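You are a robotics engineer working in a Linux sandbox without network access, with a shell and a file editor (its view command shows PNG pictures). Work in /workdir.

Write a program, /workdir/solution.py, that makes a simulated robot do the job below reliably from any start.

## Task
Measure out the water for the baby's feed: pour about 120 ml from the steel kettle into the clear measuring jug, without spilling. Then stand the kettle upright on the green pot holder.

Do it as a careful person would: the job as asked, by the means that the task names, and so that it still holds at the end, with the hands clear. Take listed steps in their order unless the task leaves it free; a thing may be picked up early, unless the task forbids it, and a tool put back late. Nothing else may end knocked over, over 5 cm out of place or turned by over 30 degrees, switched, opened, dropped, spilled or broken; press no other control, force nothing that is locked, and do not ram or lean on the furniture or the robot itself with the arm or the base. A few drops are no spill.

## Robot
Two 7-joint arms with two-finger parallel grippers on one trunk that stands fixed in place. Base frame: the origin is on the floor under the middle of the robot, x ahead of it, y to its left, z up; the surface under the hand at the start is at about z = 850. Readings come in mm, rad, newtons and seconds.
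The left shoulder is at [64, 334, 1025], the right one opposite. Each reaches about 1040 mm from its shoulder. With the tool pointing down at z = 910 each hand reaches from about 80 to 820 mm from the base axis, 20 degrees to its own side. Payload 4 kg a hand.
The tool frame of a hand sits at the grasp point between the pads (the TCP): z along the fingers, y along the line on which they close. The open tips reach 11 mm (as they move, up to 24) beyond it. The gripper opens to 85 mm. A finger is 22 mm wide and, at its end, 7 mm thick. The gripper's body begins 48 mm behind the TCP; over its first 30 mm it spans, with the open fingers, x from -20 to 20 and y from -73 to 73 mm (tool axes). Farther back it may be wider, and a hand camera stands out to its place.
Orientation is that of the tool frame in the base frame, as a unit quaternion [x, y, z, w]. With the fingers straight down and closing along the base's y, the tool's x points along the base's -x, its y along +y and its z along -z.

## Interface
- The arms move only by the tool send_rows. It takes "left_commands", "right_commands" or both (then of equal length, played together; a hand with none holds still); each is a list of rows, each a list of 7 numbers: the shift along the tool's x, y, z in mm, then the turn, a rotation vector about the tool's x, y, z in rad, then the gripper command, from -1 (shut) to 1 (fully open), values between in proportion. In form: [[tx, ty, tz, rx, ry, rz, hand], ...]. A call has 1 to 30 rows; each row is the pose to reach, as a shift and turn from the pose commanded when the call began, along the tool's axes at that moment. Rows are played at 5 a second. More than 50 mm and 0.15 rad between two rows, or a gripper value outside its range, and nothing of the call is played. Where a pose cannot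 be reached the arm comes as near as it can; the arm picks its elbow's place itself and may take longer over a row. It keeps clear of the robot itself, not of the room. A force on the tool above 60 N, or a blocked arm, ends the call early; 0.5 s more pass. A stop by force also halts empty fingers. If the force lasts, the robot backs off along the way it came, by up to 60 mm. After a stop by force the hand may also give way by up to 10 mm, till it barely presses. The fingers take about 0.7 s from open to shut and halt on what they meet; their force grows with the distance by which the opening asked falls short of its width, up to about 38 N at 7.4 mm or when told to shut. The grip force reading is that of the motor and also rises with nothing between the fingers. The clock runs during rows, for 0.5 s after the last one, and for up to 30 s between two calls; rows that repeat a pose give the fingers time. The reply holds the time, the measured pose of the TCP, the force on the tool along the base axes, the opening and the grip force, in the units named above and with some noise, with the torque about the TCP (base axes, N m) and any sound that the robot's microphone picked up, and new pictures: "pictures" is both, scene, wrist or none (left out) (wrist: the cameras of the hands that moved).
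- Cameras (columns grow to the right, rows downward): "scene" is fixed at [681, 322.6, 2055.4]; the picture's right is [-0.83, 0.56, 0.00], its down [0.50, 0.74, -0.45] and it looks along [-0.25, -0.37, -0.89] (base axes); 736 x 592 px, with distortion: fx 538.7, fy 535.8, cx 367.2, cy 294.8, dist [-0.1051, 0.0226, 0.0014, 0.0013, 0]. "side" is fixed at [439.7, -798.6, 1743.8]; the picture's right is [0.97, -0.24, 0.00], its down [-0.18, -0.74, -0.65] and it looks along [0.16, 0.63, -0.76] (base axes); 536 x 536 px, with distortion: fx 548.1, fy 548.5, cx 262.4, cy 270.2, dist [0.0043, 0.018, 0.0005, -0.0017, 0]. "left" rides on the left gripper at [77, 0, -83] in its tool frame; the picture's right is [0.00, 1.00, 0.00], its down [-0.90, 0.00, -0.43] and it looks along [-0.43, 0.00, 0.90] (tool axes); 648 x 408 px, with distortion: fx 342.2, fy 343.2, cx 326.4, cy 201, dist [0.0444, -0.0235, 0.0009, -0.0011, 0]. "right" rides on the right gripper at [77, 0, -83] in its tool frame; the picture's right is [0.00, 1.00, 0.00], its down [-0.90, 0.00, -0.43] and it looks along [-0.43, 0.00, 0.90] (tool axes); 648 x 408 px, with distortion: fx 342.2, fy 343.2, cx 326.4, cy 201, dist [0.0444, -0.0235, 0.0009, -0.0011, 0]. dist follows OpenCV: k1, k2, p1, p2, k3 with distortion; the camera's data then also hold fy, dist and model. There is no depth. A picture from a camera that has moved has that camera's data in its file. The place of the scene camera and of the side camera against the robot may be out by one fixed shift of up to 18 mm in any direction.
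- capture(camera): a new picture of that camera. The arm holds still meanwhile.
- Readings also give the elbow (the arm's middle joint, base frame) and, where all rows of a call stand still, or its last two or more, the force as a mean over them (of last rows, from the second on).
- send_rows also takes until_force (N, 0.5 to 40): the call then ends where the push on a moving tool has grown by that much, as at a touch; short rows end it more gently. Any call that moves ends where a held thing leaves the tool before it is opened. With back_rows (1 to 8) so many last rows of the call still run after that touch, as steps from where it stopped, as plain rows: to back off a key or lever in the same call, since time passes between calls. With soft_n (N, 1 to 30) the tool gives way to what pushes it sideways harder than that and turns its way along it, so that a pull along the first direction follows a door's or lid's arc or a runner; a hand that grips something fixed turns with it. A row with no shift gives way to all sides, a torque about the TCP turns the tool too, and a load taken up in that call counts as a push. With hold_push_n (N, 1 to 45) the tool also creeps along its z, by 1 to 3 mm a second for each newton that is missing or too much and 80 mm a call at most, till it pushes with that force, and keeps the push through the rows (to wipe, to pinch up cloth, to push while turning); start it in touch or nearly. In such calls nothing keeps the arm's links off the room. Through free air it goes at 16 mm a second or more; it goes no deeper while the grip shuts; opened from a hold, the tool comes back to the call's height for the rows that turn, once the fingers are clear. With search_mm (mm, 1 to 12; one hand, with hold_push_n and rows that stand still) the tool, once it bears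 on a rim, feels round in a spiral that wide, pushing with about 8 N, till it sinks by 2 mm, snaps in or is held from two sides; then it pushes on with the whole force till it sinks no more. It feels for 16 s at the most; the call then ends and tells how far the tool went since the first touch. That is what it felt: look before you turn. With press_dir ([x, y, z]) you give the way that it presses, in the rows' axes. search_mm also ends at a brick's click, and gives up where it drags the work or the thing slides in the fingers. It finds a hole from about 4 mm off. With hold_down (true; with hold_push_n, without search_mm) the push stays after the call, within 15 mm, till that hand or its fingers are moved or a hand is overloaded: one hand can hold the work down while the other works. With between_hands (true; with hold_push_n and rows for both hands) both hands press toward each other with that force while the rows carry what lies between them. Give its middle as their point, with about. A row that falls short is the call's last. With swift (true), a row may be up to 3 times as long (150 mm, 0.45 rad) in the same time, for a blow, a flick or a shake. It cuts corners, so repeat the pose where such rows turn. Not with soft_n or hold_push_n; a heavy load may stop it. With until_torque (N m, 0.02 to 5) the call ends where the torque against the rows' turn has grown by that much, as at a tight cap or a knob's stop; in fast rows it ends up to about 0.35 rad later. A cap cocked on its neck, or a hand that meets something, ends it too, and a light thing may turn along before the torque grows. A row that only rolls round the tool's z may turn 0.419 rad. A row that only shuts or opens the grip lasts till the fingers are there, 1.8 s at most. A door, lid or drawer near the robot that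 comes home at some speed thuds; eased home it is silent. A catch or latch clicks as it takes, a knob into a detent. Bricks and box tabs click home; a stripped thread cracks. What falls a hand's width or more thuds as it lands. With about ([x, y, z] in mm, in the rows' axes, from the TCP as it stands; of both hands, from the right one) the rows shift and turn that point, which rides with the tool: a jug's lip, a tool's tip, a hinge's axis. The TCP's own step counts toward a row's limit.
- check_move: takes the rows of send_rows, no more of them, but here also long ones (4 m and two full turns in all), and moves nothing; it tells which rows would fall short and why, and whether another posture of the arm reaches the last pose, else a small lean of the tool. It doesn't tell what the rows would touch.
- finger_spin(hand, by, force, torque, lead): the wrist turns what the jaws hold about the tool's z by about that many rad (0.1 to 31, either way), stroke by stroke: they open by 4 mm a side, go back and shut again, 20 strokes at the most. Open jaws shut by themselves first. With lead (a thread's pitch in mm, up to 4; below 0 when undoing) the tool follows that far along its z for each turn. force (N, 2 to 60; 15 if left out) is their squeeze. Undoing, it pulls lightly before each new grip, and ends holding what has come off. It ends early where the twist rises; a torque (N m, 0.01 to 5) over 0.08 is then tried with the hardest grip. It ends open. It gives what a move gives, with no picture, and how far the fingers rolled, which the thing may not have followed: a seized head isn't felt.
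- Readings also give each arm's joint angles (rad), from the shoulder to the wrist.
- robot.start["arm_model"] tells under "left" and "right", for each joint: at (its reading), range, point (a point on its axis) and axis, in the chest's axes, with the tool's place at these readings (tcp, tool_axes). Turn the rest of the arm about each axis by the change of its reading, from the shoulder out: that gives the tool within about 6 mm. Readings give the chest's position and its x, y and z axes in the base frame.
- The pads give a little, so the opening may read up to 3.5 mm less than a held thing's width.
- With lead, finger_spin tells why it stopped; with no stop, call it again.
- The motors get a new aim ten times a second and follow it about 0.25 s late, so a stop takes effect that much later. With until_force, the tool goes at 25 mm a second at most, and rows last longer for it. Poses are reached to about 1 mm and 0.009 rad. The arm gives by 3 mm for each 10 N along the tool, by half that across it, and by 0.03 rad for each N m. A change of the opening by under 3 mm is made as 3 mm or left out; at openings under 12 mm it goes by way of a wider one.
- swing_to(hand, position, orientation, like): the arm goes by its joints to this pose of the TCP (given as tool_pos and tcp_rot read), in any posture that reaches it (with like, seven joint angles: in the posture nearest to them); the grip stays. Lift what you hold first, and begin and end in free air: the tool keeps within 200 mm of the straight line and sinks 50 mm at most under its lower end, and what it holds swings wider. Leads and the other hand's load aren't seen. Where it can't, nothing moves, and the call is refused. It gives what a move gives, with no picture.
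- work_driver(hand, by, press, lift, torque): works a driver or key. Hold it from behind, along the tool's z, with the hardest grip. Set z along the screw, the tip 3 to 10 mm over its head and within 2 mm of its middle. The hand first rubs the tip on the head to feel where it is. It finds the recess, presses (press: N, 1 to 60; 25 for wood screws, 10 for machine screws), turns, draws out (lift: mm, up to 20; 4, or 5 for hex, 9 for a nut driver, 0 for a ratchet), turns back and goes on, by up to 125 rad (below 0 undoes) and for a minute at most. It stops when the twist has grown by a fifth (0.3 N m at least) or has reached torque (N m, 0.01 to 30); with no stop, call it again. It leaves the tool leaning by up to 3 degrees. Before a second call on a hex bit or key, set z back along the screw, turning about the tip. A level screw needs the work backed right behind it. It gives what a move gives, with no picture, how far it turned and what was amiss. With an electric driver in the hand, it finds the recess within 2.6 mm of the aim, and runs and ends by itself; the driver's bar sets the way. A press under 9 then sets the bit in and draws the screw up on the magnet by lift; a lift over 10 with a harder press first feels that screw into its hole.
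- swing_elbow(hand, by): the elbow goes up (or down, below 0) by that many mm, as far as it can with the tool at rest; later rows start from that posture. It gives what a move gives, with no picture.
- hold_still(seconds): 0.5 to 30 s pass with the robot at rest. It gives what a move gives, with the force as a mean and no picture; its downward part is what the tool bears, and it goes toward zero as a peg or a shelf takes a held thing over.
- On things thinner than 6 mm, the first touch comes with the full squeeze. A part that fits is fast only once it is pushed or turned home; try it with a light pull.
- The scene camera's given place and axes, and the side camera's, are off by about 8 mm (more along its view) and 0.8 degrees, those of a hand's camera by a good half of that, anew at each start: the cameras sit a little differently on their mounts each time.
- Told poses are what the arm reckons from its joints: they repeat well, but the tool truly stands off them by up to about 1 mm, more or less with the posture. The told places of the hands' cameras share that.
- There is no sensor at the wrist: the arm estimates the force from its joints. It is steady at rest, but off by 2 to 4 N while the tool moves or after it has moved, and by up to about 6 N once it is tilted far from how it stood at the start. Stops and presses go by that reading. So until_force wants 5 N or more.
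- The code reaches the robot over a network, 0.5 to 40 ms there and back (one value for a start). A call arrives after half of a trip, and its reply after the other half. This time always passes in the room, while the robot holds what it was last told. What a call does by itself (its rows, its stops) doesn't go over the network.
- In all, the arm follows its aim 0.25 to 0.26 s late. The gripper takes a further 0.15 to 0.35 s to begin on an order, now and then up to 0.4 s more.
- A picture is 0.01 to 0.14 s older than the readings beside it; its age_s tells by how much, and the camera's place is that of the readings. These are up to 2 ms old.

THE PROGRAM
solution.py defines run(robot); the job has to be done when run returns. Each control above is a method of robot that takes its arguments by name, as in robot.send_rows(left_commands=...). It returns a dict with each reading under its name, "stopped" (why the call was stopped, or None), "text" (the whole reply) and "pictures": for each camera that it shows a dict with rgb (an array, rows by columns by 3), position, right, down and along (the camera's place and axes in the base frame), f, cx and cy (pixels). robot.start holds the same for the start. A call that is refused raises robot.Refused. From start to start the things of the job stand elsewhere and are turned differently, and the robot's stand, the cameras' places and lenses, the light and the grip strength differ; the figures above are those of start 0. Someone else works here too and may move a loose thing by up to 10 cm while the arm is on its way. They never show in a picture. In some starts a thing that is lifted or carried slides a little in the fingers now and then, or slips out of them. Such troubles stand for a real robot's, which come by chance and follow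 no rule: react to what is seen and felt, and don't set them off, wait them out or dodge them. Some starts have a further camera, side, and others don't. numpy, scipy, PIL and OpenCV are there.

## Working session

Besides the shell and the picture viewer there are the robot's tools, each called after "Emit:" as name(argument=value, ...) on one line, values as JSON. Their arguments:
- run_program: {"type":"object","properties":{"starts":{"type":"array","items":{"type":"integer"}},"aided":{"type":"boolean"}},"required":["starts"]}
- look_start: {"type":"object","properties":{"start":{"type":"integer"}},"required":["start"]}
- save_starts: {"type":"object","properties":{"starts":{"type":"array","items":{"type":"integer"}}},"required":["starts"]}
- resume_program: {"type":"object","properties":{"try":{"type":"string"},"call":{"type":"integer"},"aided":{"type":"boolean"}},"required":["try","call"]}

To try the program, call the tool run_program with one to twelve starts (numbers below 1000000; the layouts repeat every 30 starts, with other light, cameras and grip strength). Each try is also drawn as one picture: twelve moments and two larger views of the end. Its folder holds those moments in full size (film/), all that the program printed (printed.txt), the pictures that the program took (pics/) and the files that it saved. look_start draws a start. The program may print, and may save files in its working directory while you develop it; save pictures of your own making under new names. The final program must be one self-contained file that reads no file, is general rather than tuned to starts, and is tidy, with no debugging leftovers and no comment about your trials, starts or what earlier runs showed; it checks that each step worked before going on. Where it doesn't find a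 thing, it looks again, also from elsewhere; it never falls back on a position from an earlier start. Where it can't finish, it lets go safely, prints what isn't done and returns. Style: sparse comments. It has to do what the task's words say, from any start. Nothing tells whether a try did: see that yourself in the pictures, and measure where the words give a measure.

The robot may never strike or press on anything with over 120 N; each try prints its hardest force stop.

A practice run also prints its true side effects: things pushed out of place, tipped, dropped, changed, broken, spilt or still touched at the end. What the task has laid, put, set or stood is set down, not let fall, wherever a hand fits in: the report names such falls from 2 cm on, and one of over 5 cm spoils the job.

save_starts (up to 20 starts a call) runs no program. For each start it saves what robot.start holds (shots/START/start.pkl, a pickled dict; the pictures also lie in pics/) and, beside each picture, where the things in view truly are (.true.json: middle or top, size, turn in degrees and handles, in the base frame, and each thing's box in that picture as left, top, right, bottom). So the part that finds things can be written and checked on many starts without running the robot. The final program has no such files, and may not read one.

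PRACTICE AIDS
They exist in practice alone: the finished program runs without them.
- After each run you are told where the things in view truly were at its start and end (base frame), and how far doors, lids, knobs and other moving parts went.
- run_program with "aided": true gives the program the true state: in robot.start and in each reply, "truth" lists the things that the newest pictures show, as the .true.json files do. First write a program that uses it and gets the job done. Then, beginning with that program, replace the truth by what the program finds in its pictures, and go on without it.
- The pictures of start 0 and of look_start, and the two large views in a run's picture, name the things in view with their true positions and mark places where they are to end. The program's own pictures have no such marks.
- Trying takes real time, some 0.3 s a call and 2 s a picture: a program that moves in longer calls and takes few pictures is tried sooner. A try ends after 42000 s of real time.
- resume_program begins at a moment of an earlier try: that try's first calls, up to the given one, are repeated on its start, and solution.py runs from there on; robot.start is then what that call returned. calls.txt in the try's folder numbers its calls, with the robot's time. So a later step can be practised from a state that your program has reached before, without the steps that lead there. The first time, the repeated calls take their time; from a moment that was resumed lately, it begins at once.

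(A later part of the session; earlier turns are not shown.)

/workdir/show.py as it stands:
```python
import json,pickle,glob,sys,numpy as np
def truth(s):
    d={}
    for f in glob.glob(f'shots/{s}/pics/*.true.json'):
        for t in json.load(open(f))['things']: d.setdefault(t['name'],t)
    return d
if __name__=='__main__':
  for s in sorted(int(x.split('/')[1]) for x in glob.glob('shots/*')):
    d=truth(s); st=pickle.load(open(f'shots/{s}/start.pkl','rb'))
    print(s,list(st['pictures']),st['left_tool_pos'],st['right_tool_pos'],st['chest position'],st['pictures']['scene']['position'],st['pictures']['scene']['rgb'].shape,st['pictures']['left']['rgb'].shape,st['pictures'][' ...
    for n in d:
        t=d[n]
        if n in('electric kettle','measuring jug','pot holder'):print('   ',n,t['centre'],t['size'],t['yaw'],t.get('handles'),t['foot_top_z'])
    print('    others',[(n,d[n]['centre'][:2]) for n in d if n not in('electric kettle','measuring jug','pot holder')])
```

View /workdir/pics/sheet12.png

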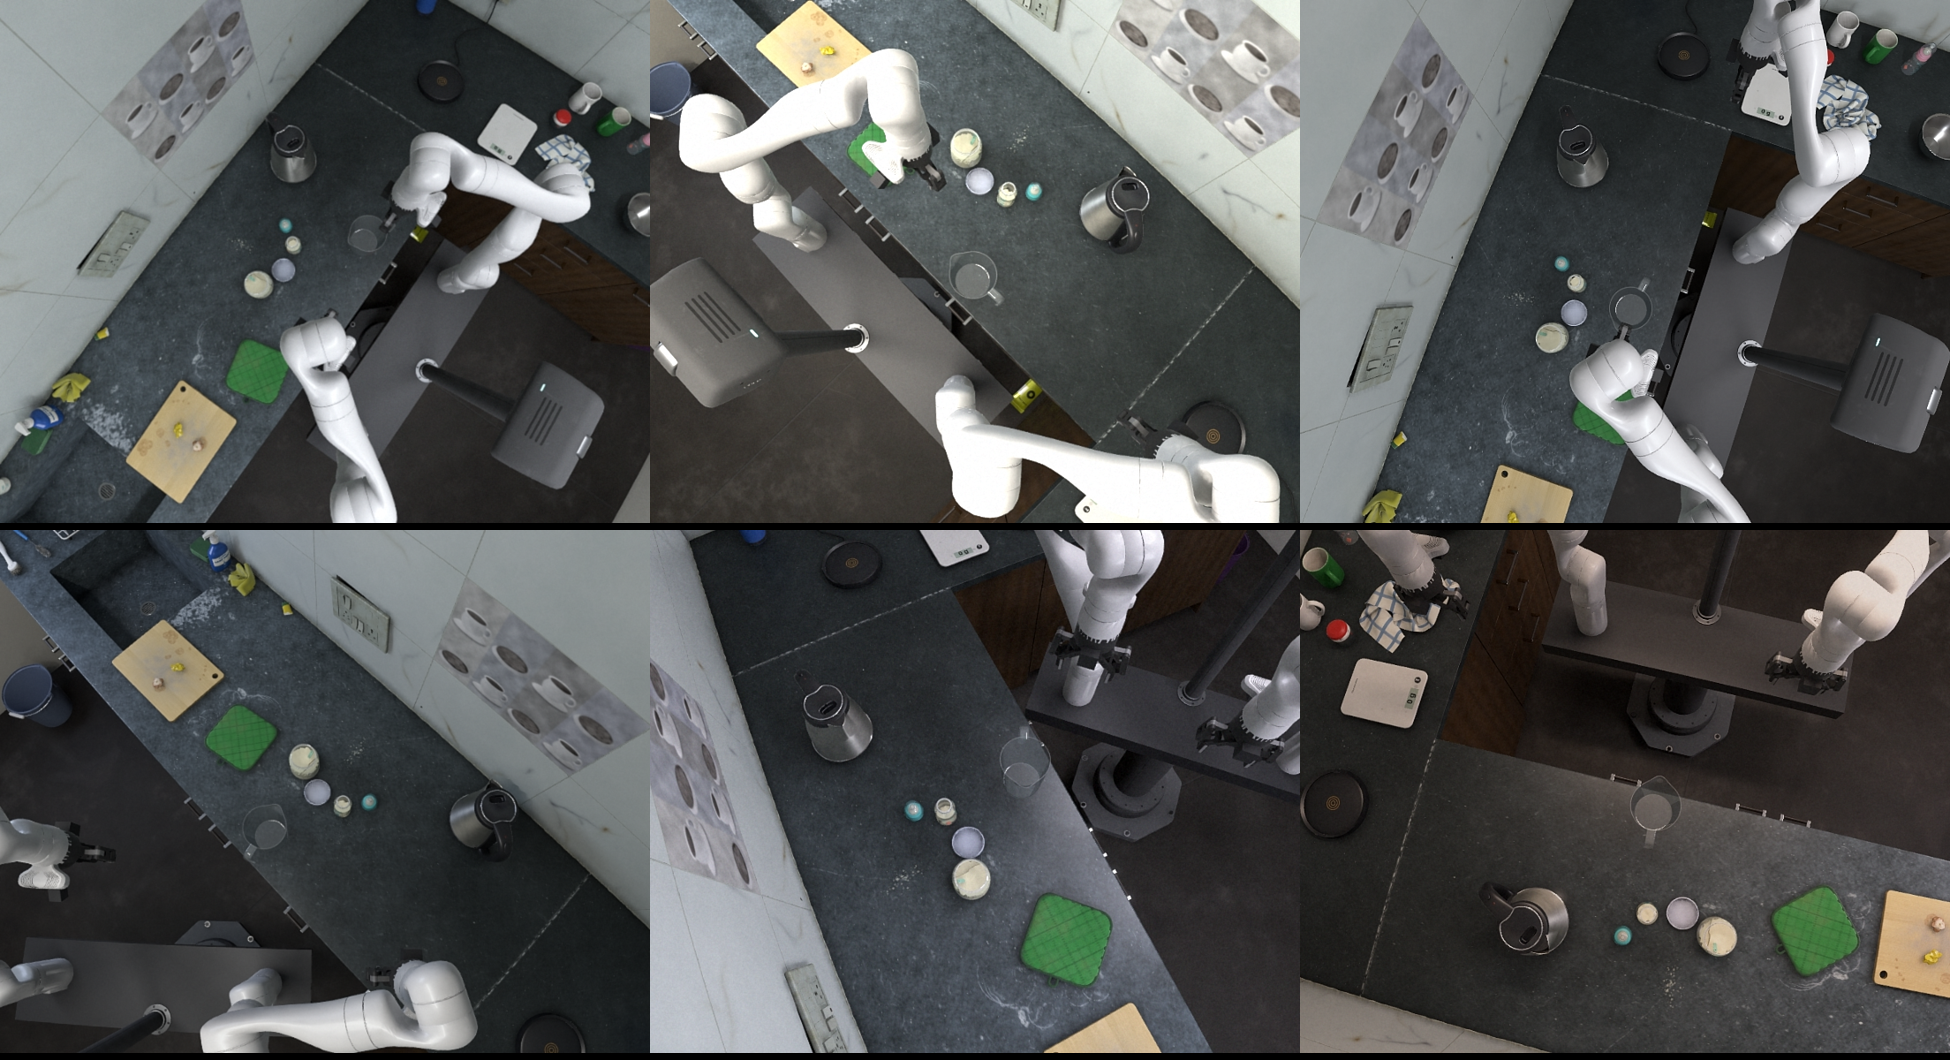

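```bash
cd /workdir; python3 - <<'E'
from show import *
for s in range(30):
    d=truth(s); st=pickle.load(open(f'shots/{s}/start.pkl','rb'))
    k,j,p=[d.get(n) for n in('electric kettle','measuring jug','pot holder')]
    print(s,len(st['pictures']),'K',k['centre'][:2],k['yaw'],'J',j['centre'][:2],j['yaw'],'P',p['centre'][:2] if p else None,k['size'],j['size'],k['foot_top_z'], 'cam',st['pictures']['scene']['position'],st['pictures']['scene']['f'],st['pictures']['side']['position'] if 'side' in st['pictures'] else None)
E
python3 -c "
from PIL import Image
im=Image.new('RGB',(1950,1590))
for i,s in enumerate([6,7,19,20,22,24,25,27,29]):
    a=Image.open(f'shots/{s}/pics/000_scene.png'); a.thumbnail((650,530)); im.paste(a,((i%3)*650,(i//3)*530))
im.save(f'pics/sheetb.png')
"; python3 -c "import cv2,scipy,numpy;print(cv2.__version__,scipy.__version__,numpy.__version__)"; pip list 2>/dev/null; which gcc g++ cc; free -g
```

```text
0 4 K [749.0, -326.0] -14.0 J [285.0, -293.0] -98.0 P [385.0, 315.0] [220.0, 164.0, 193.0] [173.0, 120.0, 145.0] [850.0, 1043.0] cam [ 681.   322.6 2055.4] 538.7 [ 439.7 -798.6 1743.8]
1 4 K [869.0, -300.0] -102.0 J [566.0, -147.0] -150.0 P [613.0, 480.0] [220.0, 164.0, 193.0] [173.0, 120.0, 145.0] [850.0, 1043.0] cam [ 688.3 -190.5 2181.9] 409.8 [1021.7  687.  1898.9]
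2 4 K [741.0, -301.0] 67.0 J [618.0, 99.0] -106.0 P [595.0, 408.0] [220.0, 164.0, 193.0] [173.0, 120.0, 145.0] [850.0, 1043.0] cam [ 479.2   42.1 2115.2] 623.6 [1055.6 -726.8 1648.5]
3 4 K [825.0, -344.0] -157.0 J [593.0, 8.0] 73.0 P [641.0, 393.0] [220.0, 164.0, 193.0] [173.0, 120.0, 145.0] [850.0, 1043.0] cam [ 476.1  -89.9 2135.3] 524.7 [ 944.1  788.9 1673.6]
4 4 K [662.0, -254.0] 74.0 J [562.0, 74.0] -54.0 P [548.0, 320.0] [220.0, 164.0, 193.0] [173.0, 120.0, 145.0] [850.0, 1043.0] cam [ 444.3   11.6 2079.1] 613.4 [-107.2 -811.  1990.5]
5 4 K [760.0, -263.0] 153.0 J [584.0, -24.0] -156.0 P [600.0, 328.0] [220.0, 164.0, 193.0] [173.0, 120.0, 145.0] [850.0, 1043.0] cam [ 710.5   76.3 2107.4] 552.4 [ 612.4 -725.6 1864.7]
6 4 K [854.0, -172.0] -23.0 J [622.0, 94.0] 26.0 P [567.0, 331.0] [220.0, 164.0, 193.0] [173.0, 120.0, 145.0] [850.0, 1043.0] cam [ 981.1 -220.3 2039.6] 529.4 [ 675.2  566.6 1898.5]
7 4 K [991.0, -351.0] -143.0 J [591.0, -192.0] -106.0 P [586.0, 401.0] [220.0, 164.0, 193.0] [173.0, 120.0, 145.0] [850.0, 1043.0] cam [ 784.2 -379.2 2087.4] 400.3 [ 952.9  811.2 1783.8]
8 4 K [899.0, -300.0] -85.0 J [619.0, 19.0] -103.0 P [654.0, 350.0] [220.0, 164.0, 193.0] [173.0, 120.0, 145.0] [850.0, 1043.0] cam [ 764.2  247.1 2105.5] 471.2 [ 926.4  804.7 1666.5]
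9 4 K [709.0, -273.0] -162.0 J [579.0, 26.0] 159.0 P [633.0, 342.0] [220.0, 164.0, 193.0] [173.0, 120.0, 145.0] [850.0, 1043.0] cam [ 480.6  261.3 2039.1] 554.2 [ 830.3 -890.9 2125.9]
10 4 K [662.0, -176.0] -86.0 J [673.0, 41.0] -92.0 P [661.0, 278.0] [220.0, 164.0, 193.0] [173.0, 120.0, 145.0] [850.0, 1043.0] cam [ 743.2 -216.4 2018.7] 528.6 [ 714.2  655.2 1673.8]
11 4 K [807.0, -175.0] 63.0 J [610.0, 93.0] -25.0 P [589.0, 412.0] [220.0, 164.0, 193.0] [173.0, 120.0, 145.0] [850.0, 1043.0] cam [ 596.   150.8 2117.4] 550.8 [1074.  -468.9 1899.5]
12 4 K [821.0, -345.0] -19.0 J [404.0, -248.0] -120.0 P [443.0, 354.0] [220.0, 164.0, 193.0] [173.0, 120.0, 145.0] [850.0, 1043.0] cam [ 359.4   63.1 2115.2] 409.2 [ 900.5 -559.1 1896.9]
13 4 K [713.0, -290.0] -130.0 J [313.0, -147.0] -87.0 P [405.0, 319.0] [220.0, 164.0, 193.0] [173.0, 120.0, 145.0] [850.0, 1043.0] cam [ 214.3 -205.6 2063.9] 483.5 [ 815.3 -630.4 1855.4]
14 4 K [691.0, -432.0] -52.0 J [365.0, -20.0] -100.0 P [334.0, 287.0] [220.0, 164.0, 193.0] [173.0, 120.0, 145.0] [850.0, 1043.0] cam [ 352.1   41.2 2106.2] 446.6 [ 556.7 -903.4 1723. ]
15 4 K [521.0, -959.0] -173.0 J [483.0, -331.0] 151.0 P [804.0, -219.0] [220.0, 164.0, 193.0] [173.0, 120.0, 145.0] [850.0, 1043.0] cam [ 278.6 -517.  2157.3] 498.5 [1292.6   34.7 1688.3]
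16 4 K [446.0, -923.0] -121.0 J [414.0, -405.0] -162.0 P [787.0, -175.0] [220.0, 164.0, 193.0] [173.0, 120.0, 145.0] [850.0, 1043.0] cam [ 889.2 -341.2 2102.9] 576.1 [1440.6  194.8 1977.1]
17 4 K [926.0, -268.0] -118.0 J [614.0, -18.0] 4.0 P [804.0, 441.0] [220.0, 164.0, 193.0] [173.0, 120.0, 145.0] [850.0, 1043.0] cam [ 756.6  -30.4 2194.3] 580.7 [1046.1 -880.1 1627.5]
18 4 K [727.0, -284.0] -122.0 J [679.0, -31.0] -117.0 P [647.0, 366.0] [220.0, 164.0, 193.0] [173.0, 120.0, 145.0] [850.0, 1043.0] cam [ 281.9 -208.1 2062.9] 695.2 [1112.9  691.6 1606.7]
19 4 K [604.0, -830.0] 52.0 J [347.0, -522.0] -137.0 P [756.0, -106.0] [220.0, 164.0, 193.0] [173.0, 120.0, 145.0] [850.0, 1043.0] cam [ 524.6 -456.2 2095.3] 527.3 [-570.9 -886.  2319.5]
20 4 K [699.0, -309.0] 180.0 J [654.0, 39.0] -177.0 P [643.0, 254.0] [220.0, 164.0, 193.0] [173.0, 120.0, 145.0] [850.0, 1043.0] cam [ 410.2   49.6 2046.5] 679.4 [ 761.5 -968.1 2069.3]
21 4 K [736.0, -333.0] -7.0 J [468.0, 56.0] 89.0 P [535.0, 379.0] [220.0, 164.0, 193.0] [173.0, 120.0, 145.0] [850.0, 1043.0] cam [ 218.1 -236.1 2033.3] 642.2 [ 571.7 -811.1 1740.7]
22 4 K [632.0, -187.0] 116.0 J [688.0, 84.0] -109.0 P [634.0, 438.0] [220.0, 164.0, 193.0] [173.0, 120.0, 145.0] [850.0, 1043.0] cam [1000.5  287.  2296.7] 717.8 [1042.7 -159.5 1851.6]
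23 4 K [715.0, -220.0] 170.0 J [629.0, 89.0] 80.0 P [613.0, 418.0] [220.0, 164.0, 193.0] [173.0, 120.0, 145.0] [850.0, 1043.0] cam [ 576.7  220.5 2087.2] 592.8 [ 931.  -585.3 1858.8]
24 4 K [757.0, -334.0] -120.0 J [369.0, -59.0] -74.0 P [409.0, 342.0] [220.0, 164.0, 193.0] [173.0, 120.0, 145.0] [850.0, 1043.0] cam [ 656.9  -47.9 2114.1] 564.8 [ 618.  532. 1931.]
25 4 K [952.0, -193.0] -121.0 J [564.0, -21.0] -12.0 P [612.0, 476.0] [220.0, 164.0, 193.0] [173.0, 120.0, 145.0] [850.0, 1043.0] cam [ 564.5 -179.8 2168.5] 595.5 [ 809.9 1113.9 2053.3]
26 4 K [581.0, -295.0] -155.0 J [521.0, -30.0] 114.0 P [562.0, 314.0] [220.0, 164.0, 193.0] [173.0, 120.0, 145.0] [850.0, 1043.0] cam [ 362.1  267.2 1963.7] 520.5 [  955.5 -1038.   2307.2]
27 4 K [778.0, -315.0] 175.0 J [423.0, -194.0] -170.0 P [487.0, 286.0] [220.0, 164.0, 193.0] [173.0, 120.0, 145.0] [850.0, 1043.0] cam [ 596.3 -177.6 2097.5] 484.8 [ 941.1  611.5 2178.6]
28 4 K [690.0, -369.0] 180.0 J [590.0, 126.0] 103.0 P [617.0, 349.0] [220.0, 164.0, 193.0] [173.0, 120.0, 145.0] [850.0, 1043.0] cam [ 788.6  271.6 1968.5] 606.2 [1038.4 -554.8 1693.3]
29 4 K [848.0, -343.0] -105.0 J [620.0, -81.0] -47.0 P [795.0, 330.0] [220.0, 164.0, 193.0] [173.0, 120.0, 145.0] [850.0, 1043.0] cam [ 288.9 -265.6 2059.7] 645.4 [ 580.1  833.1 2156.9]
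4.12.0 1.16.1 2.3.5
               total        used        free      shared  buff/cache   available
Mem:               3           0           3           0           0           3
Swap:              0           0           0which: no gcc in (/usr/local/sbin:/usr/local/bin:/usr/sbin:/usr/bin:/sbin:/bin)
which: no g++ in (/usr/local/sbin:/usr/local/bin:/usr/sbin:/usr/bin:/sbin:/bin)
which: no cc in (/usr/local/sbin:/usr/local/bin:/usr/sbin:/usr/bin:/sbin:/bin)
```

View /workdir/pics/sheetb.png

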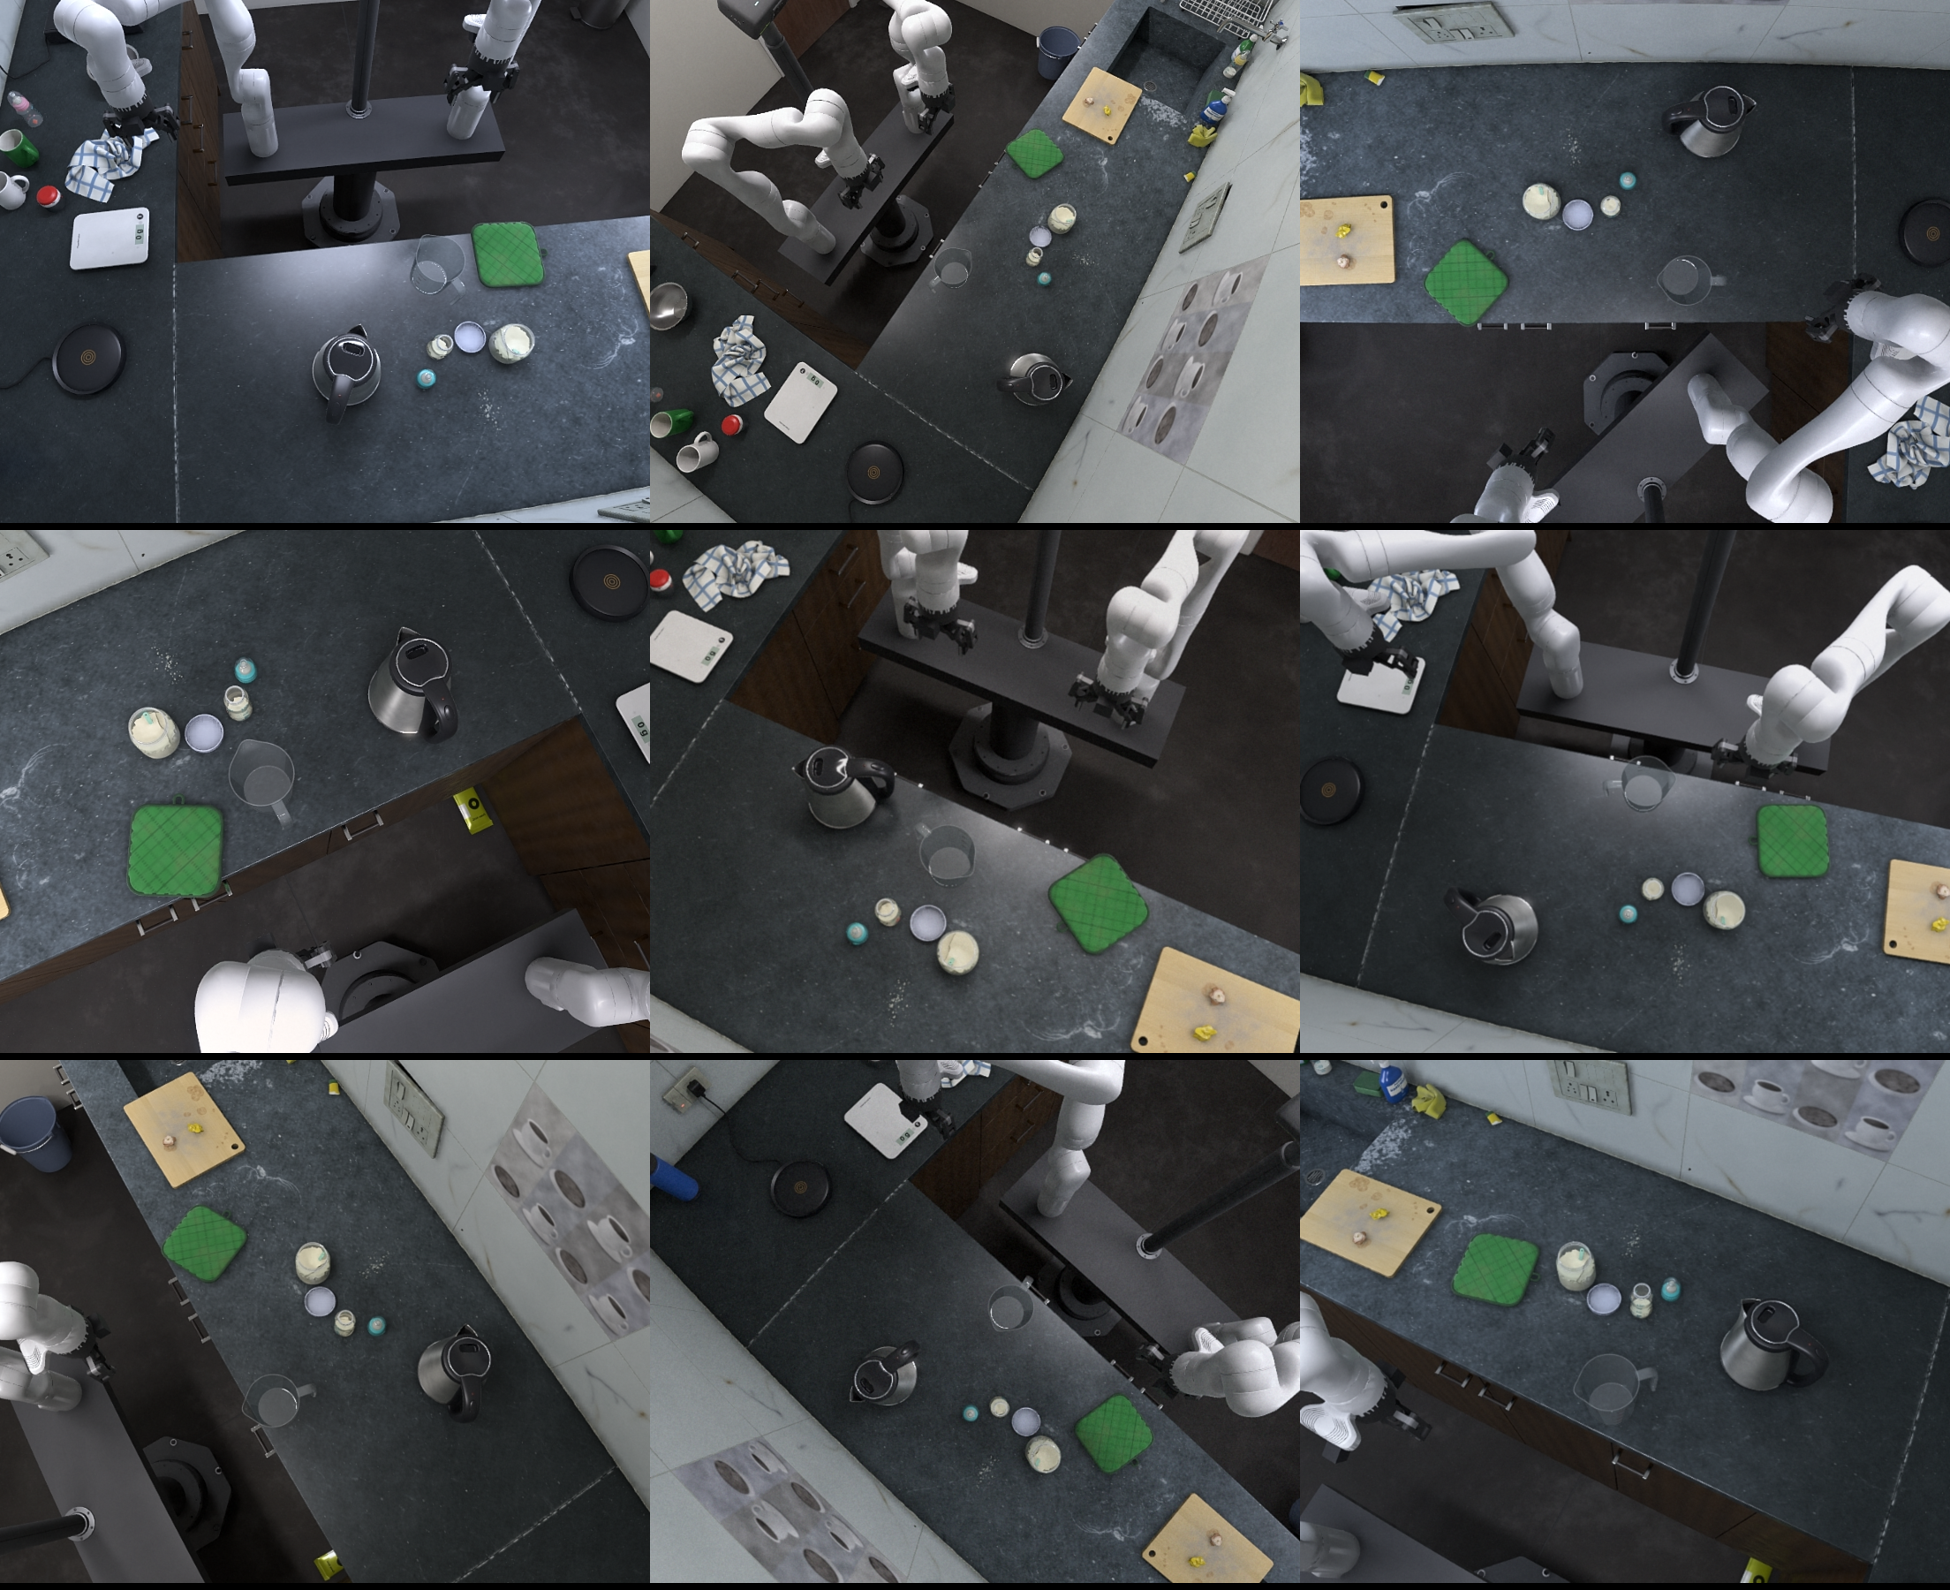

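```bash
cd /workdir; python3 - <<'E'
import json,glob
from PIL import Image
L=[]
for f in glob.glob('shots/*/pics/*.true.json'):
    for t in json.load(open(f))['things']:
        if t['name']=='electric kettle':
            b=t['box']; im=Image.open(f.replace('.true.json','.png'))
            if b[0]>2 and b[1]>2 and b[2]<im.size[0]-3 and b[3]<im.size[1]-3:
                L.append(((b[2]-b[0])*(b[3]-b[1]),f,b))
L.sort(reverse=True)
out=Image.new('RGB',(1600,1200))
for i,(a,f,b) in enumerate(L[:12]):
    print(f,a)
    im=Image.open(f.replace('.true.json','.png'))
    cx,cy=(b[0]+b[2])/2,(b[1]+b[3])/2; r=max(b[2]-b[0],b[3]-b[1])/2+8
    c=im.crop((int(cx-r),int(cy-r),int(cx+r),int(cy+r))).resize((400,400),Image.BICUBIC).point(lambda v:255*(v/255)**0.6)
    out.paste(c,((i%4)*400,(i//4)*400))
out.save('pics/kz.png')
E
grep -h -o '{"name": "kettle switch[^}]*}' shots/*/pics/*.true.json | head -3
```

```text
{"name": "kettle switch", "centre": [619.0, -308.0, 1038.0], "handles": [[610.0, -308.0, 1037.0]], "moves": "turns", "axis": [-0.01, -1.0, 0.0], "pivot": [634.0, -308.0, 1043.0], "now": 0.0, "shut_open": [0.0, 12.0]}
{"name": "kettle switch", "centre": [619.0, -308.0, 1038.0], "handles": [[610.0, -308.0, 1037.0]], "moves": "turns", "axis": [-0.01, -1.0, 0.0], "pivot": [634.0, -308.0, 1043.0], "now": 0.0, "shut_open": [0.0, 12.0]}
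{"name": "kettle switch", "centre": [619.0, -308.0, 1038.0], "handles": [[610.0, -308.0, 1037.0]], "moves": "turns", "axis": [-0.01, -1.0, 0.0], "pivot": [634.0, -308.0, 1043.0], "now": 0.0, "shut_open": [0.0, 12.0], "box": [503, 198, 515, 217]}Traceback (most recent call last):
  File "<stdin>", line 7, in <module>
KeyError: 'box'
```

View /workdir/pics/kz.png

```text
The path /workdir/pics/kz.png does not exist. Please provide a valid path.
```

```bash
cd /workdir; python3 - <<'E'
import json,glob
from PIL import Image
L=[]
for f in glob.glob('shots/*/pics/*.true.json'):
    for t in json.load(open(f))['things']:
        if t['name']=='electric kettle' and 'box' in t:
            b=t['box']; im=Image.open(f.replace('.true.json','.png'))
            if b[0]>2 and b[1]>2 and b[2]<im.size[0]-3 and b[3]<im.size[1]-3:
                L.append(((b[2]-b[0])*(b[3]-b[1]),f,b))
L.sort(reverse=True)
out=Image.new('RGB',(1600,1200))
for i,(a,f,b) in enumerate(L[:12]):
    print(f,a)
    im=Image.open(f.replace('.true.json','.png'))
    cx,cy=(b[0]+b[2])/2,(b[1]+b[3])/2; r=max(b[2]-b[0],b[3]-b[1])/2+8
    c=im.crop((int(cx-r),int(cy-r),int(cx+r),int(cy+r))).resize((400,400),Image.BICUBIC).point(lambda v:255*(v/255)**0.6)
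    out.paste(c,((i%4)*400,(i//4)*400))
out.save('pics/kz.png')
E

```

```text
shots/22/pics/000_right.true.json 22275
shots/21/pics/000_side.true.json 19845
shots/28/pics/000_side.true.json 18954
shots/15/pics/000_right.true.json 17898
shots/14/pics/000_side.true.json 17608
shots/0/pics/000_side.true.json 17250
shots/20/pics/000_side.true.json 16884
shots/5/pics/000_side.true.json 15616
shots/2/pics/000_side.true.json 15616
shots/9/pics/000_side.true.json 15576
shots/22/pics/000_side.true.json 14873
shots/18/pics/000_scene.true.json 14514
```

View /workdir/pics/kz.png

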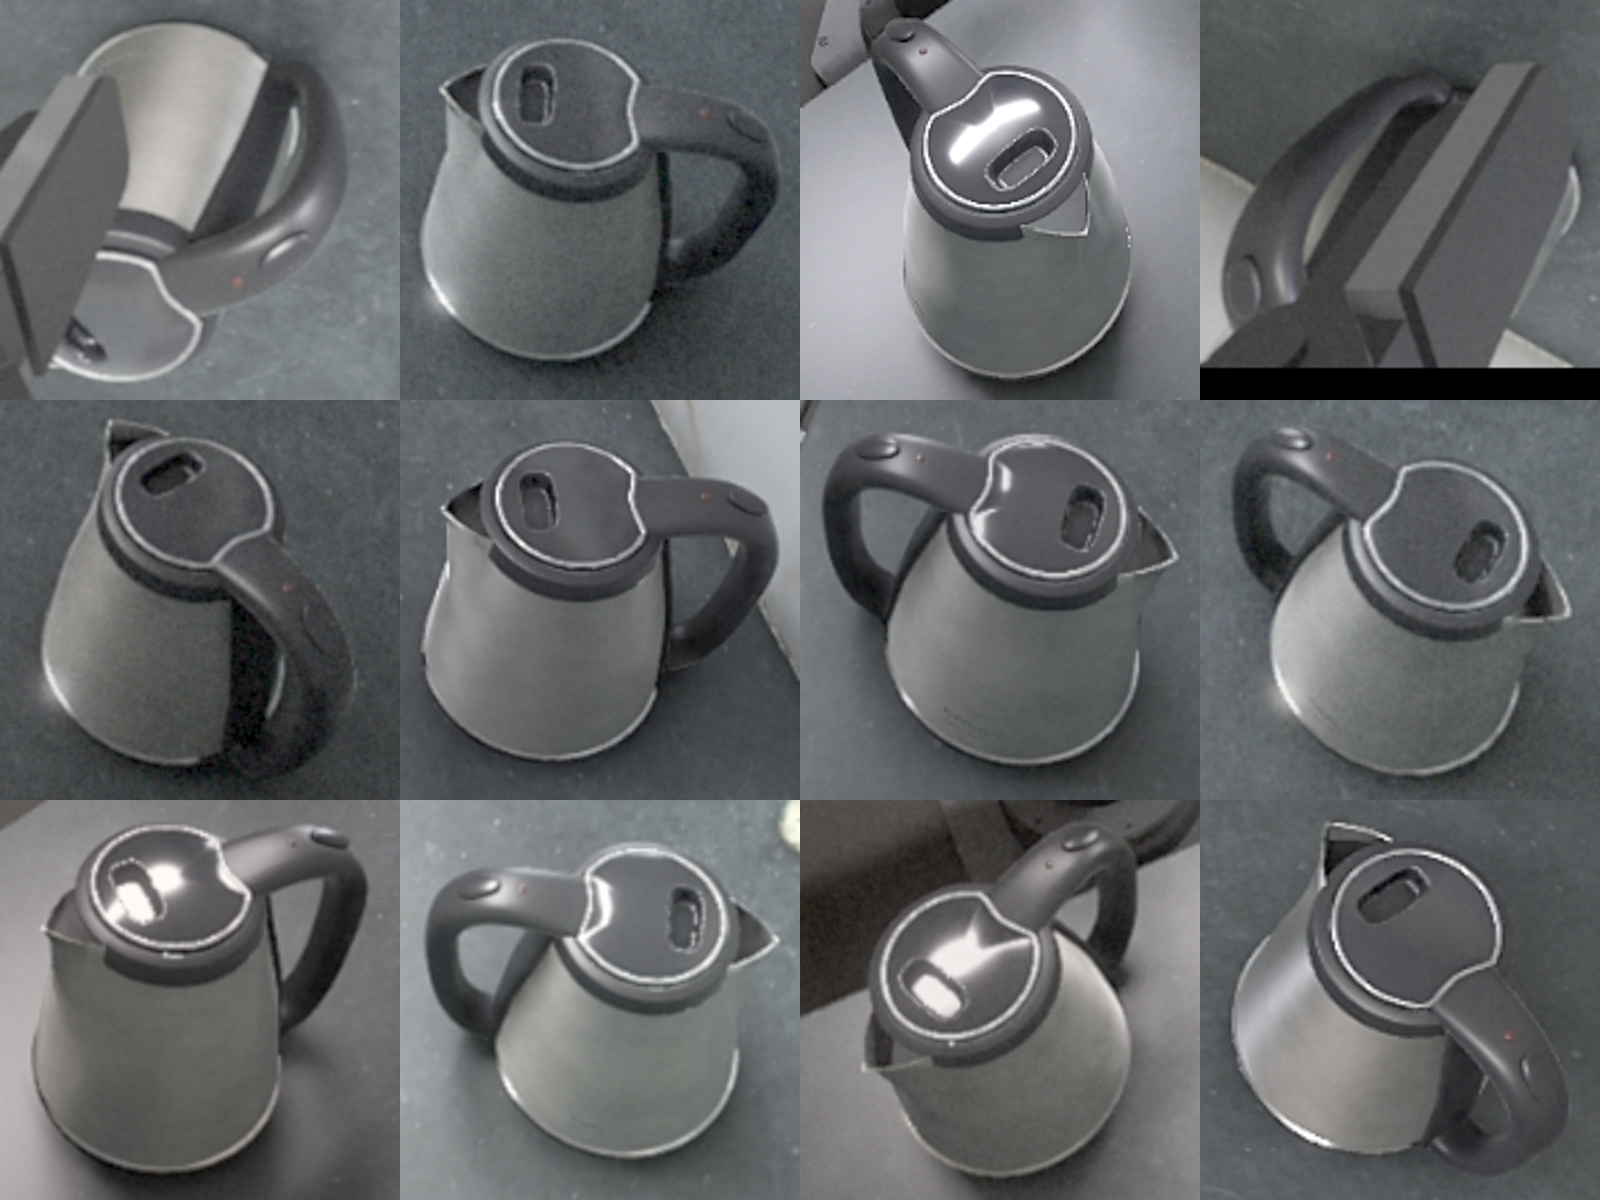

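```bash
mkdir -p /workdir/dev; cd /workdir; cat > dev/base.py <<'E'
import numpy as np, cv2, pickle
from scipy.spatial.transform import Rotation as Rot
np.set_printoptions(precision=2, suppress=True, linewidth=160)
def unit(v):
    v=np.asarray(v,float); return v/np.linalg.norm(v)
def frame(z,x):
    z=unit(z); x=unit(np.asarray(x,float)-z*np.dot(x,z)); return np.column_stack([x,np.cross(z,x),z])
def Rz(a): return Rot.from_rotvec([0,0,a]).as_matrix()
def Ry(a): return Rot.from_rotvec([0,a,0]).as_matrix()
def Rx(a): return Rot.from_rotvec([a,0,0]).as_matrix()
CAMP=np.array([77,0,-83.]); CAMR=np.array([[0,1,0],[-.903,0,-.43],[-.43,0,.903]]).T
def look_pose(eye,target,down=(0,0,-1)):
    a=unit(np.asarray(target,float)-eye); d=unit(np.asarray(down,float)-a*np.dot(down,a)); r=np.cross(d,a)
    R=np.column_stack([r,d,a])@CAMR.T
    R=Rot.from_matrix(R).as_matrix()
    return np.asarray(eye,float)-R@CAMP,R
class Bot:
    def __init__(s,robot):
        s.r=robot; s.last=robot.start; s.cmd={}; s.g={'left':1.,'right':1.}; s.log=[]
        for h in('left','right'): s.sync(h)
    def meas(s,h): return np.array(s.last[h+'_tool_pos'],float),Rot.from_quat(s.last[h+'_tcp_rot']).as_matrix()
    def sync(s,h): s.cmd[h]=s.meas(h)
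    def note(s,r,tag=''):
        s.last=r if 'left_tool_pos' in r and 'right_tool_pos' in r else {**s.last,**r}
        s.log.append((tag,r)); return r
    def rows(s,h,poses,g=None,**kw):
        for i in range(0,len(poses),30):
            p0,R0=s.cmd[h]; ch=poses[i:i+30]
            if g is not None: s.g[h]=g
            rows=[[*map(float,R0.T@(p-p0)),*map(float,Rot.from_matrix(R0.T@R).as_rotvec()),float(s.g[h])] for p,R in ch]
            r=s.note(s.r.send_rows(**{h+'_commands':rows},**kw))
            s.cmd[h]=ch[-1]
            if r['stopped']:
                print('STOP',r['stopped']); s.sync(h); break
        return r
    def line(s,h,p,R=None,v=30,w=.09,**kw):
        p0,R0=s.cmd[h]; R=R0 if R is None else R; p=np.asarray(p,float)
        rv=Rot.from_matrix(R0.T@R).as_rotvec()
        n=int(max(1,np.ceil(np.linalg.norm(p-p0)/v),np.ceil(np.linalg.norm(rv)/w)))
        return s.rows(h,[(p0+(p-p0)*t,R0@Rot.from_rotvec(rv*t).as_matrix()) for t in np.arange(1,n+1)/n],**kw)
    def swing(s,h,p,R,like=None):
        kw={} if like is None else {'like':list(map(float,like))}
        try:
            r=s.note(s.r.swing_to(hand=h,position=list(map(float,p)),orientation=Rot.from_matrix(R).as_quat().tolist(),**kw))
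        except s.r.Refused as e:
            print('REFUSED',e); return None
        s.cmd[h]=(np.asarray(p,float),R)
        if r['stopped']: print('STOP',r['stopped']); s.sync(h)
        return r
    def snap(s,c,tag=''):
        r=s.r.capture(camera=c); s.note(r,tag); return r['pictures'][c]
    def save(s,name='log.pkl'): pickle.dump(s.log,open(name,'wb'))
def thing(r,n): return next(t for t in r['truth'] if t['name']==n)
E
cat > dev/e1.py <<'E'
def run(robot):
    b=Bot(robot)
    print(robot.start['truth'])
    T=robot.start['truth']; T=T['things'] if isinstance(T,dict) else T
    k=next(t for t in T if t['name']=='electric kettle'); j=next(t for t in T if t['name']=='measuring jug')
    a=np.radians(k['yaw']); u=np.array([np.cos(a),np.sin(a),0]); v=np.array([-u[1],u[0],0]); Z=np.array([0,0,1.])
    c=np.array(k['centre'])
    h='right'
    p,R=look_pose(c+Z*330,c,down=(1,0,0))
    r=b.line(h,p,R); print(r['text']); print(r.keys())
    b.snap(h,'top')
    p,R=look_pose(c+Z*280+u*20,c+u*20,down=(1,0,0))
    r=b.line(h,p,R); b.snap(h,'top2')
    for e in (c+v*230+Z*200, c+v*270+Z*40+u*20, c+(v+u)*200+Z*60, c+u*300+Z*80):
        p,R=look_pose(e,c+Z*20)
        r=b.line(h,p,R); print(r['text']); b.snap(h,'side')
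    b.line(h,b.cmd[h][0]+Z*200)
    h='left'
    c=np.array(j['centre'])
    p,R=look_pose(c+Z*300,c,down=(1,0,0))
    r=b.line(h,p,R); b.snap(h,'jtop')
    for e in (c+np.array([-100,200,200]), c+np.array([-100,200,60]),c+np.array([-180,120,30])):
        p,R=look_pose(e,c-Z*30)
        r=b.line(h,p,R); print(r['text']); b.snap(h,'jside')
    r=robot.hold_still(seconds=1); print(r['text'])
    print(robot.check_move(left_commands=[[0,0,0,0,0,0,1],[0,0,900,0,0,0,1]]))
    b.save()
E
cat dev/base.py dev/e1.py > solution.py
```

```text
(no output)
```

Emit:
run_program(starts=[9], aided=true)

```text
start 9: the program ran to its end; ended at 27 s after 23 calls; force stops 0; side effects: none; picture: runs/003_start9/film.png
truly, at the start (base frame, mm): electric kettle middle [709.0, -273.0, 946.0], turned -162.0 degrees; measuring jug middle [579.0, 26.0, 922.0], turned 159.0 degrees; pot holder middle [633.0, 342.0, 856.0], turned -99.0 degrees; kitchen scale tare button middle [345.0, -784.0, 869.0], slid to -0.0 (shut 0.0, open 2.0); kettle switch middle [634.0, -298.0, 1038.0], turned to 0.0 degrees (shut 0.0, open 12.0)
truly, at the end (base frame, mm): electric kettle middle [709.0, -273.0, 946.0], turned -162.0 degrees; measuring jug middle [579.0, 26.0, 922.0], turned 159.0 degrees; pot holder middle [633.0, 342.0, 856.0], turned -99.0 degrees; kitchen scale tare button middle [345.0, -784.0, 869.0], slid to -0.0 (shut 0.0, open 2.0); jar lid middle [782.0, 61.0, 857.0], turned -90.0 degrees; milk powder jar middle [815.0, 152.0, 897.0], turned -90.0 degrees; measuring scoop middle [836.0, 149.0, 891.0], turned 179.0 degrees; kettle switch middle [634.0, -298.0, 1038.0], turned to 0.0 degrees (shut 0.0, open 12.0); baby bottle middle [800.0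, -27.0, 896.0], turned -115.0 degrees; kitchen scale middle [400.0, -870.0, 859.0], turned 180.0 degrees
truly, parts that move: kitchen scale tare button slides from 0 (shut) to 2 (open) mm: -0 at the start, -0 to -0 on the way, -0 at the end; kettle switch turns from 0 (shut) to 12 (open) degrees: 0 at the start, 0 to 0 on the way, 0 at the end; kettle lid turns from 0 (shut) to 80 (open) degrees: -0 at the start, -0 to -0 on the way, -0 at the end
[281.3, -508.2, 1098.1]
right_tcp_rot: [0.033, 0.961, 0.258, -0.089]
right_wrist_force: [-0.2, 1.6, 1.7]
right_mean force: [-0.16, 1.57, 1.65]
right_moment: [-0.66, -0.12, 0.04]
right_finger_gap: 85.1
right_grip_force: 0.0
right_joint angles: [-1.412, 0.386, -0.759, 1.471, -0.061, 1.838, -2.583]
right_elbow: [77.1, -484.2, 1416.0]
chest position: [-0.0, 0.0, 1024.8]
chest axes: [[1.0, 0.0, 0.0], [0.0, 1.0, 0.0], [0.0, 0.0, 1.0]]
{'stopped': None, 'text': 'left hand would fall short: row 2 (row 2: joint 2 at its end (1 is at the shoulder); short by 899.0 mm and 0.0 rad; no clear posture reaches the last pose from here)', 'left hand would fall short': 'row 2 (row 2: joint 2 at its end (1 is at the shoulder); short by 899.0 mm and 0.0 rad; no clear posture reaches the last pose from here)', 'truth': [{'name': 'electric kettle', 'centre': [709.0, -273.0, 946.0], 'size': [220.0, 164.0, 193.0], 'yaw': -162.0, 'tilt': 0, 'foot_top_z': [850.0, 1043.0], 'handles': [[618.0, -303.0, 955.0]]}, {'name': 'measuring jug', 'centre': [579.0, 26.0, 922.0], 'size': [173.0, 120.0, 145.0], 'yaw': 159.0, 'tilt': 0, 'foot_top_z': [850.0, 995.0], 'handles': [[504.0, 55.0, 930.0]]}, {'name': 'pot holder', 'centre': [633.0, 342.0, 856.0], 'size': [182.0, 201.0, 12.0], 'yaw': -99.0, 'tilt': 0, 'foot_top_z': [850.0, 862.0]}, {'name': 'kitchen scale tare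 button', 'centre': [345.0, -784.0, 869.0], 'handles': [[345.0, -784.0, 871.0]], 'moves': 'slides', 'axis': [0.0, 0.0, -1.0], 'now': -0.0, 'shut_open': [0.0, 2.0]}, {'name': 'jar lid', 'centre': [782.0, 61.0, 857.0], 'size': [82.0, 82.0, 14.0], 'yaw': -90.0, 'tilt': 180, 'foot_top_z': [850.0, 863.0]}, {'name': 'milk powder jar', 'centre': [815.0, 152.0, 897.0], 'size': [91.0, 91.0, 94.0], 'yaw': -90.0, 'tilt': 0, 'foot_top_z': [850.0, 944.0]}, {'name': 'measuring scoop', 'centre': [836.0, 149.0, 891.0], 'size': [79.0, 26.0, 18.0], 'yaw': 179.0, 'tilt': 62, 'foot_top_z': [851.0, 930.0], 'handles': [[840.0, 149.0, 916.0]]}, {'name': 'kettle switch', 'centre': [634.0, -298.0, 1038.0], 'handles': [[624.0, -301.0, 1037.0]], 'moves': 'turns', 'axis': [0.31, -0.95, 0.0], 'pivot': [648.0, -293.0, 1043.0], 'now': 0.0, 'shut_open': [0.0, 12.0]}, {'name': 'baby bottle', 'centre': [800.0, -27.0, 896.0], 'size': [53.0, 53.0, 92.0], 'yaw': -115.0, 'tilt': 0, 'foot_top_z': [850.0, 942.0]}, {'name': 'kitchen scale', 'centre': [400.0, -870.0, 859.0], 'size': [170.0, 220.0, 18.0], 'yaw': 180.0, 'tilt': 0, 'foot_top_z': [850.0, 868.0]}], 'pictures': {}}
```

```bash
cd /workdir; ls -R runs/003_start9 | head -50; cat runs/003_start9/calls.txt | cut -c1-200; grep -E "wrist_force|STOP|moment|dict_keys" runs/003_start9/printed.txt | cut -c1-600; cat > dev/mont.py <<'E'
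import sys,glob
from PIL import Image
def mont(files,out,cols=3,g=0.7,w=648):
    ims=[Image.open(f).convert('RGB') for f in files]
    ims=[i.resize((w,int(i.size[1]*w/i.size[0])),Image.BICUBIC).point(lambda v:255*(v/255)**g) for i in ims]
    h=max(i.size[1] for i in ims); rows=(len(ims)+cols-1)//cols
    o=Image.new('RGB',(w*cols,h*rows))
    for k,i in enumerate(ims): o.paste(i,((k%cols)*w,(k//cols)*h))
    o.save(out)
if __name__=='__main__': mont(sys.argv[2:],'pics/m.png',int(sys.argv[1]))
E
python3 dev/mont.py 3 $(ls runs/003_start9/pics/*.png | grep -v 000_)
```

```text
runs/003_start9:
calls.txt
film
film.png
log.pkl
pics
printed.txt
solution.py

runs/003_start9/film:
00_0s.png
01_0s.png
02_5s.png
03_5s.png
04_10s.png
05_10s.png
06_18s.png
07_18s.png
08_24s.png
09_24s.png
10_27s.png
11_27s.png

runs/003_start9/pics:
000_left.json
000_left.png
000_right.json
000_right.png
000_scene.json
000_scene.png
000_side.json
000_side.png
002_right.json
002_right.png
004_right.json
004_right.png
007_right.json
007_right.png
009_right.json
009_right.png
011_right.json
011_right.png
013_right.json
013_right.png
017_left.json
017_left.png
020_left.json
020_left.png
023_left.json
023_left.png
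1 2.2 s send_rows
2 2.2 s capture
3 3.1 s send_rows
4 3.1 s capture
5 5.2 s send_rows
6 5.2 s capture
7 6.1 s send_rows
8 6.1 s capture
9 7.4 s send_rows
10 7.4 s capture
11 8.5 s send_rows
12 8.5 s capture
13 10.4 s send_rows
14 12.6 s send_rows
15 12.6 s capture
16 17.9 s send_rows
17 17.9 s capture
18 23.9 s send_rows
19 23.9 s capture
20 25.4 s send_rows
21 25.4 s capture
22 26.9 s hold_still
23 26.9 s check_move
left_wrist_force: [0.7, -0.5, 0.2]
left_moment: [0.0, -0.24, 0.12]
right_wrist_force: [-0.1, 2.9, 1.0]
right_moment: [-0.53, -0.25, 0.14]
dict_keys(['stopped', 'text', 'clock', 'left_tool_pos', 'left_tcp_rot', 'left_wrist_force', 'left_moment', 'left_finger_gap', 'left_grip_force', 'left_joint angles', 'left_elbow', 'right_tool_pos', 'right_tcp_rot', 'right_wrist_force', 'right_moment', 'right_finger_gap', 'right_grip_force', 'right_joint angles', 'right_elbow', 'right hand out of reach, approached as far as the arm can', "right joints allow a turn about the tool's z of", 'chest position', 'chest axes', 'truth', 'pictures'])
left_wrist_force: [0.5, -0.1, 0.4]
left_moment: [0.05, -0.09, -0.03]
right_wrist_force: [0.6, -0.1, -0.9]
right_moment: [-0.02, -0.01, -0.04]
left_wrist_force: [0.6, -0.1, 0.4]
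left_moment: [0.06, -0.07, -0.03]
right_wrist_force: [-1.5, -1.1, -0.9]
right_moment: [0.03, -0.29, 0.02]
left_wrist_force: [0.0, 0.0, 0.8]
left_moment: [0.08, -0.08, -0.08]
right_wrist_force: [1.1, 2.7, 0.9]
right_moment: [-0.47, 0.09, 0.18]
left_wrist_force: [1.4, 0.1, 0.9]
left_moment: [0.09, 0.07, -0.14]
right_wrist_force: [-1.5, 0.2, 1.9]
right_moment: [-0.23, -0.19, 0.01]
left_wrist_force: [2.2, -0.2, 1.5]
left_moment: [0.43, 0.01, -0.08]
right_wrist_force: [1.0, 0.4, 0.4]
right_moment: [-0.3, 0.02, 0.25]
left_wrist_force: [1.3, -0.4, 1.2]
left_moment: [0.17, 0.05, 0.03]
right_wrist_force: [-0.3, 1.5, 1.7]
right_moment: [-0.48, -0.18, 0.07]
left_wrist_force: [1.1, -0.5, 0.8]
left_moment: [0.36, 0.1, 0.07]
right_wrist_force: [-0.2, 1.7, 1.6]
right_moment: [-0.67, -0.12, 0.04]
left_wrist_force: [1.1, -0.4, 0.9]
left_moment: [0.37, 0.1, 0.07]
right_wrist_force: [-0.2, 1.6, 1.7]
right_moment: [-0.66, -0.12, 0.04]
```

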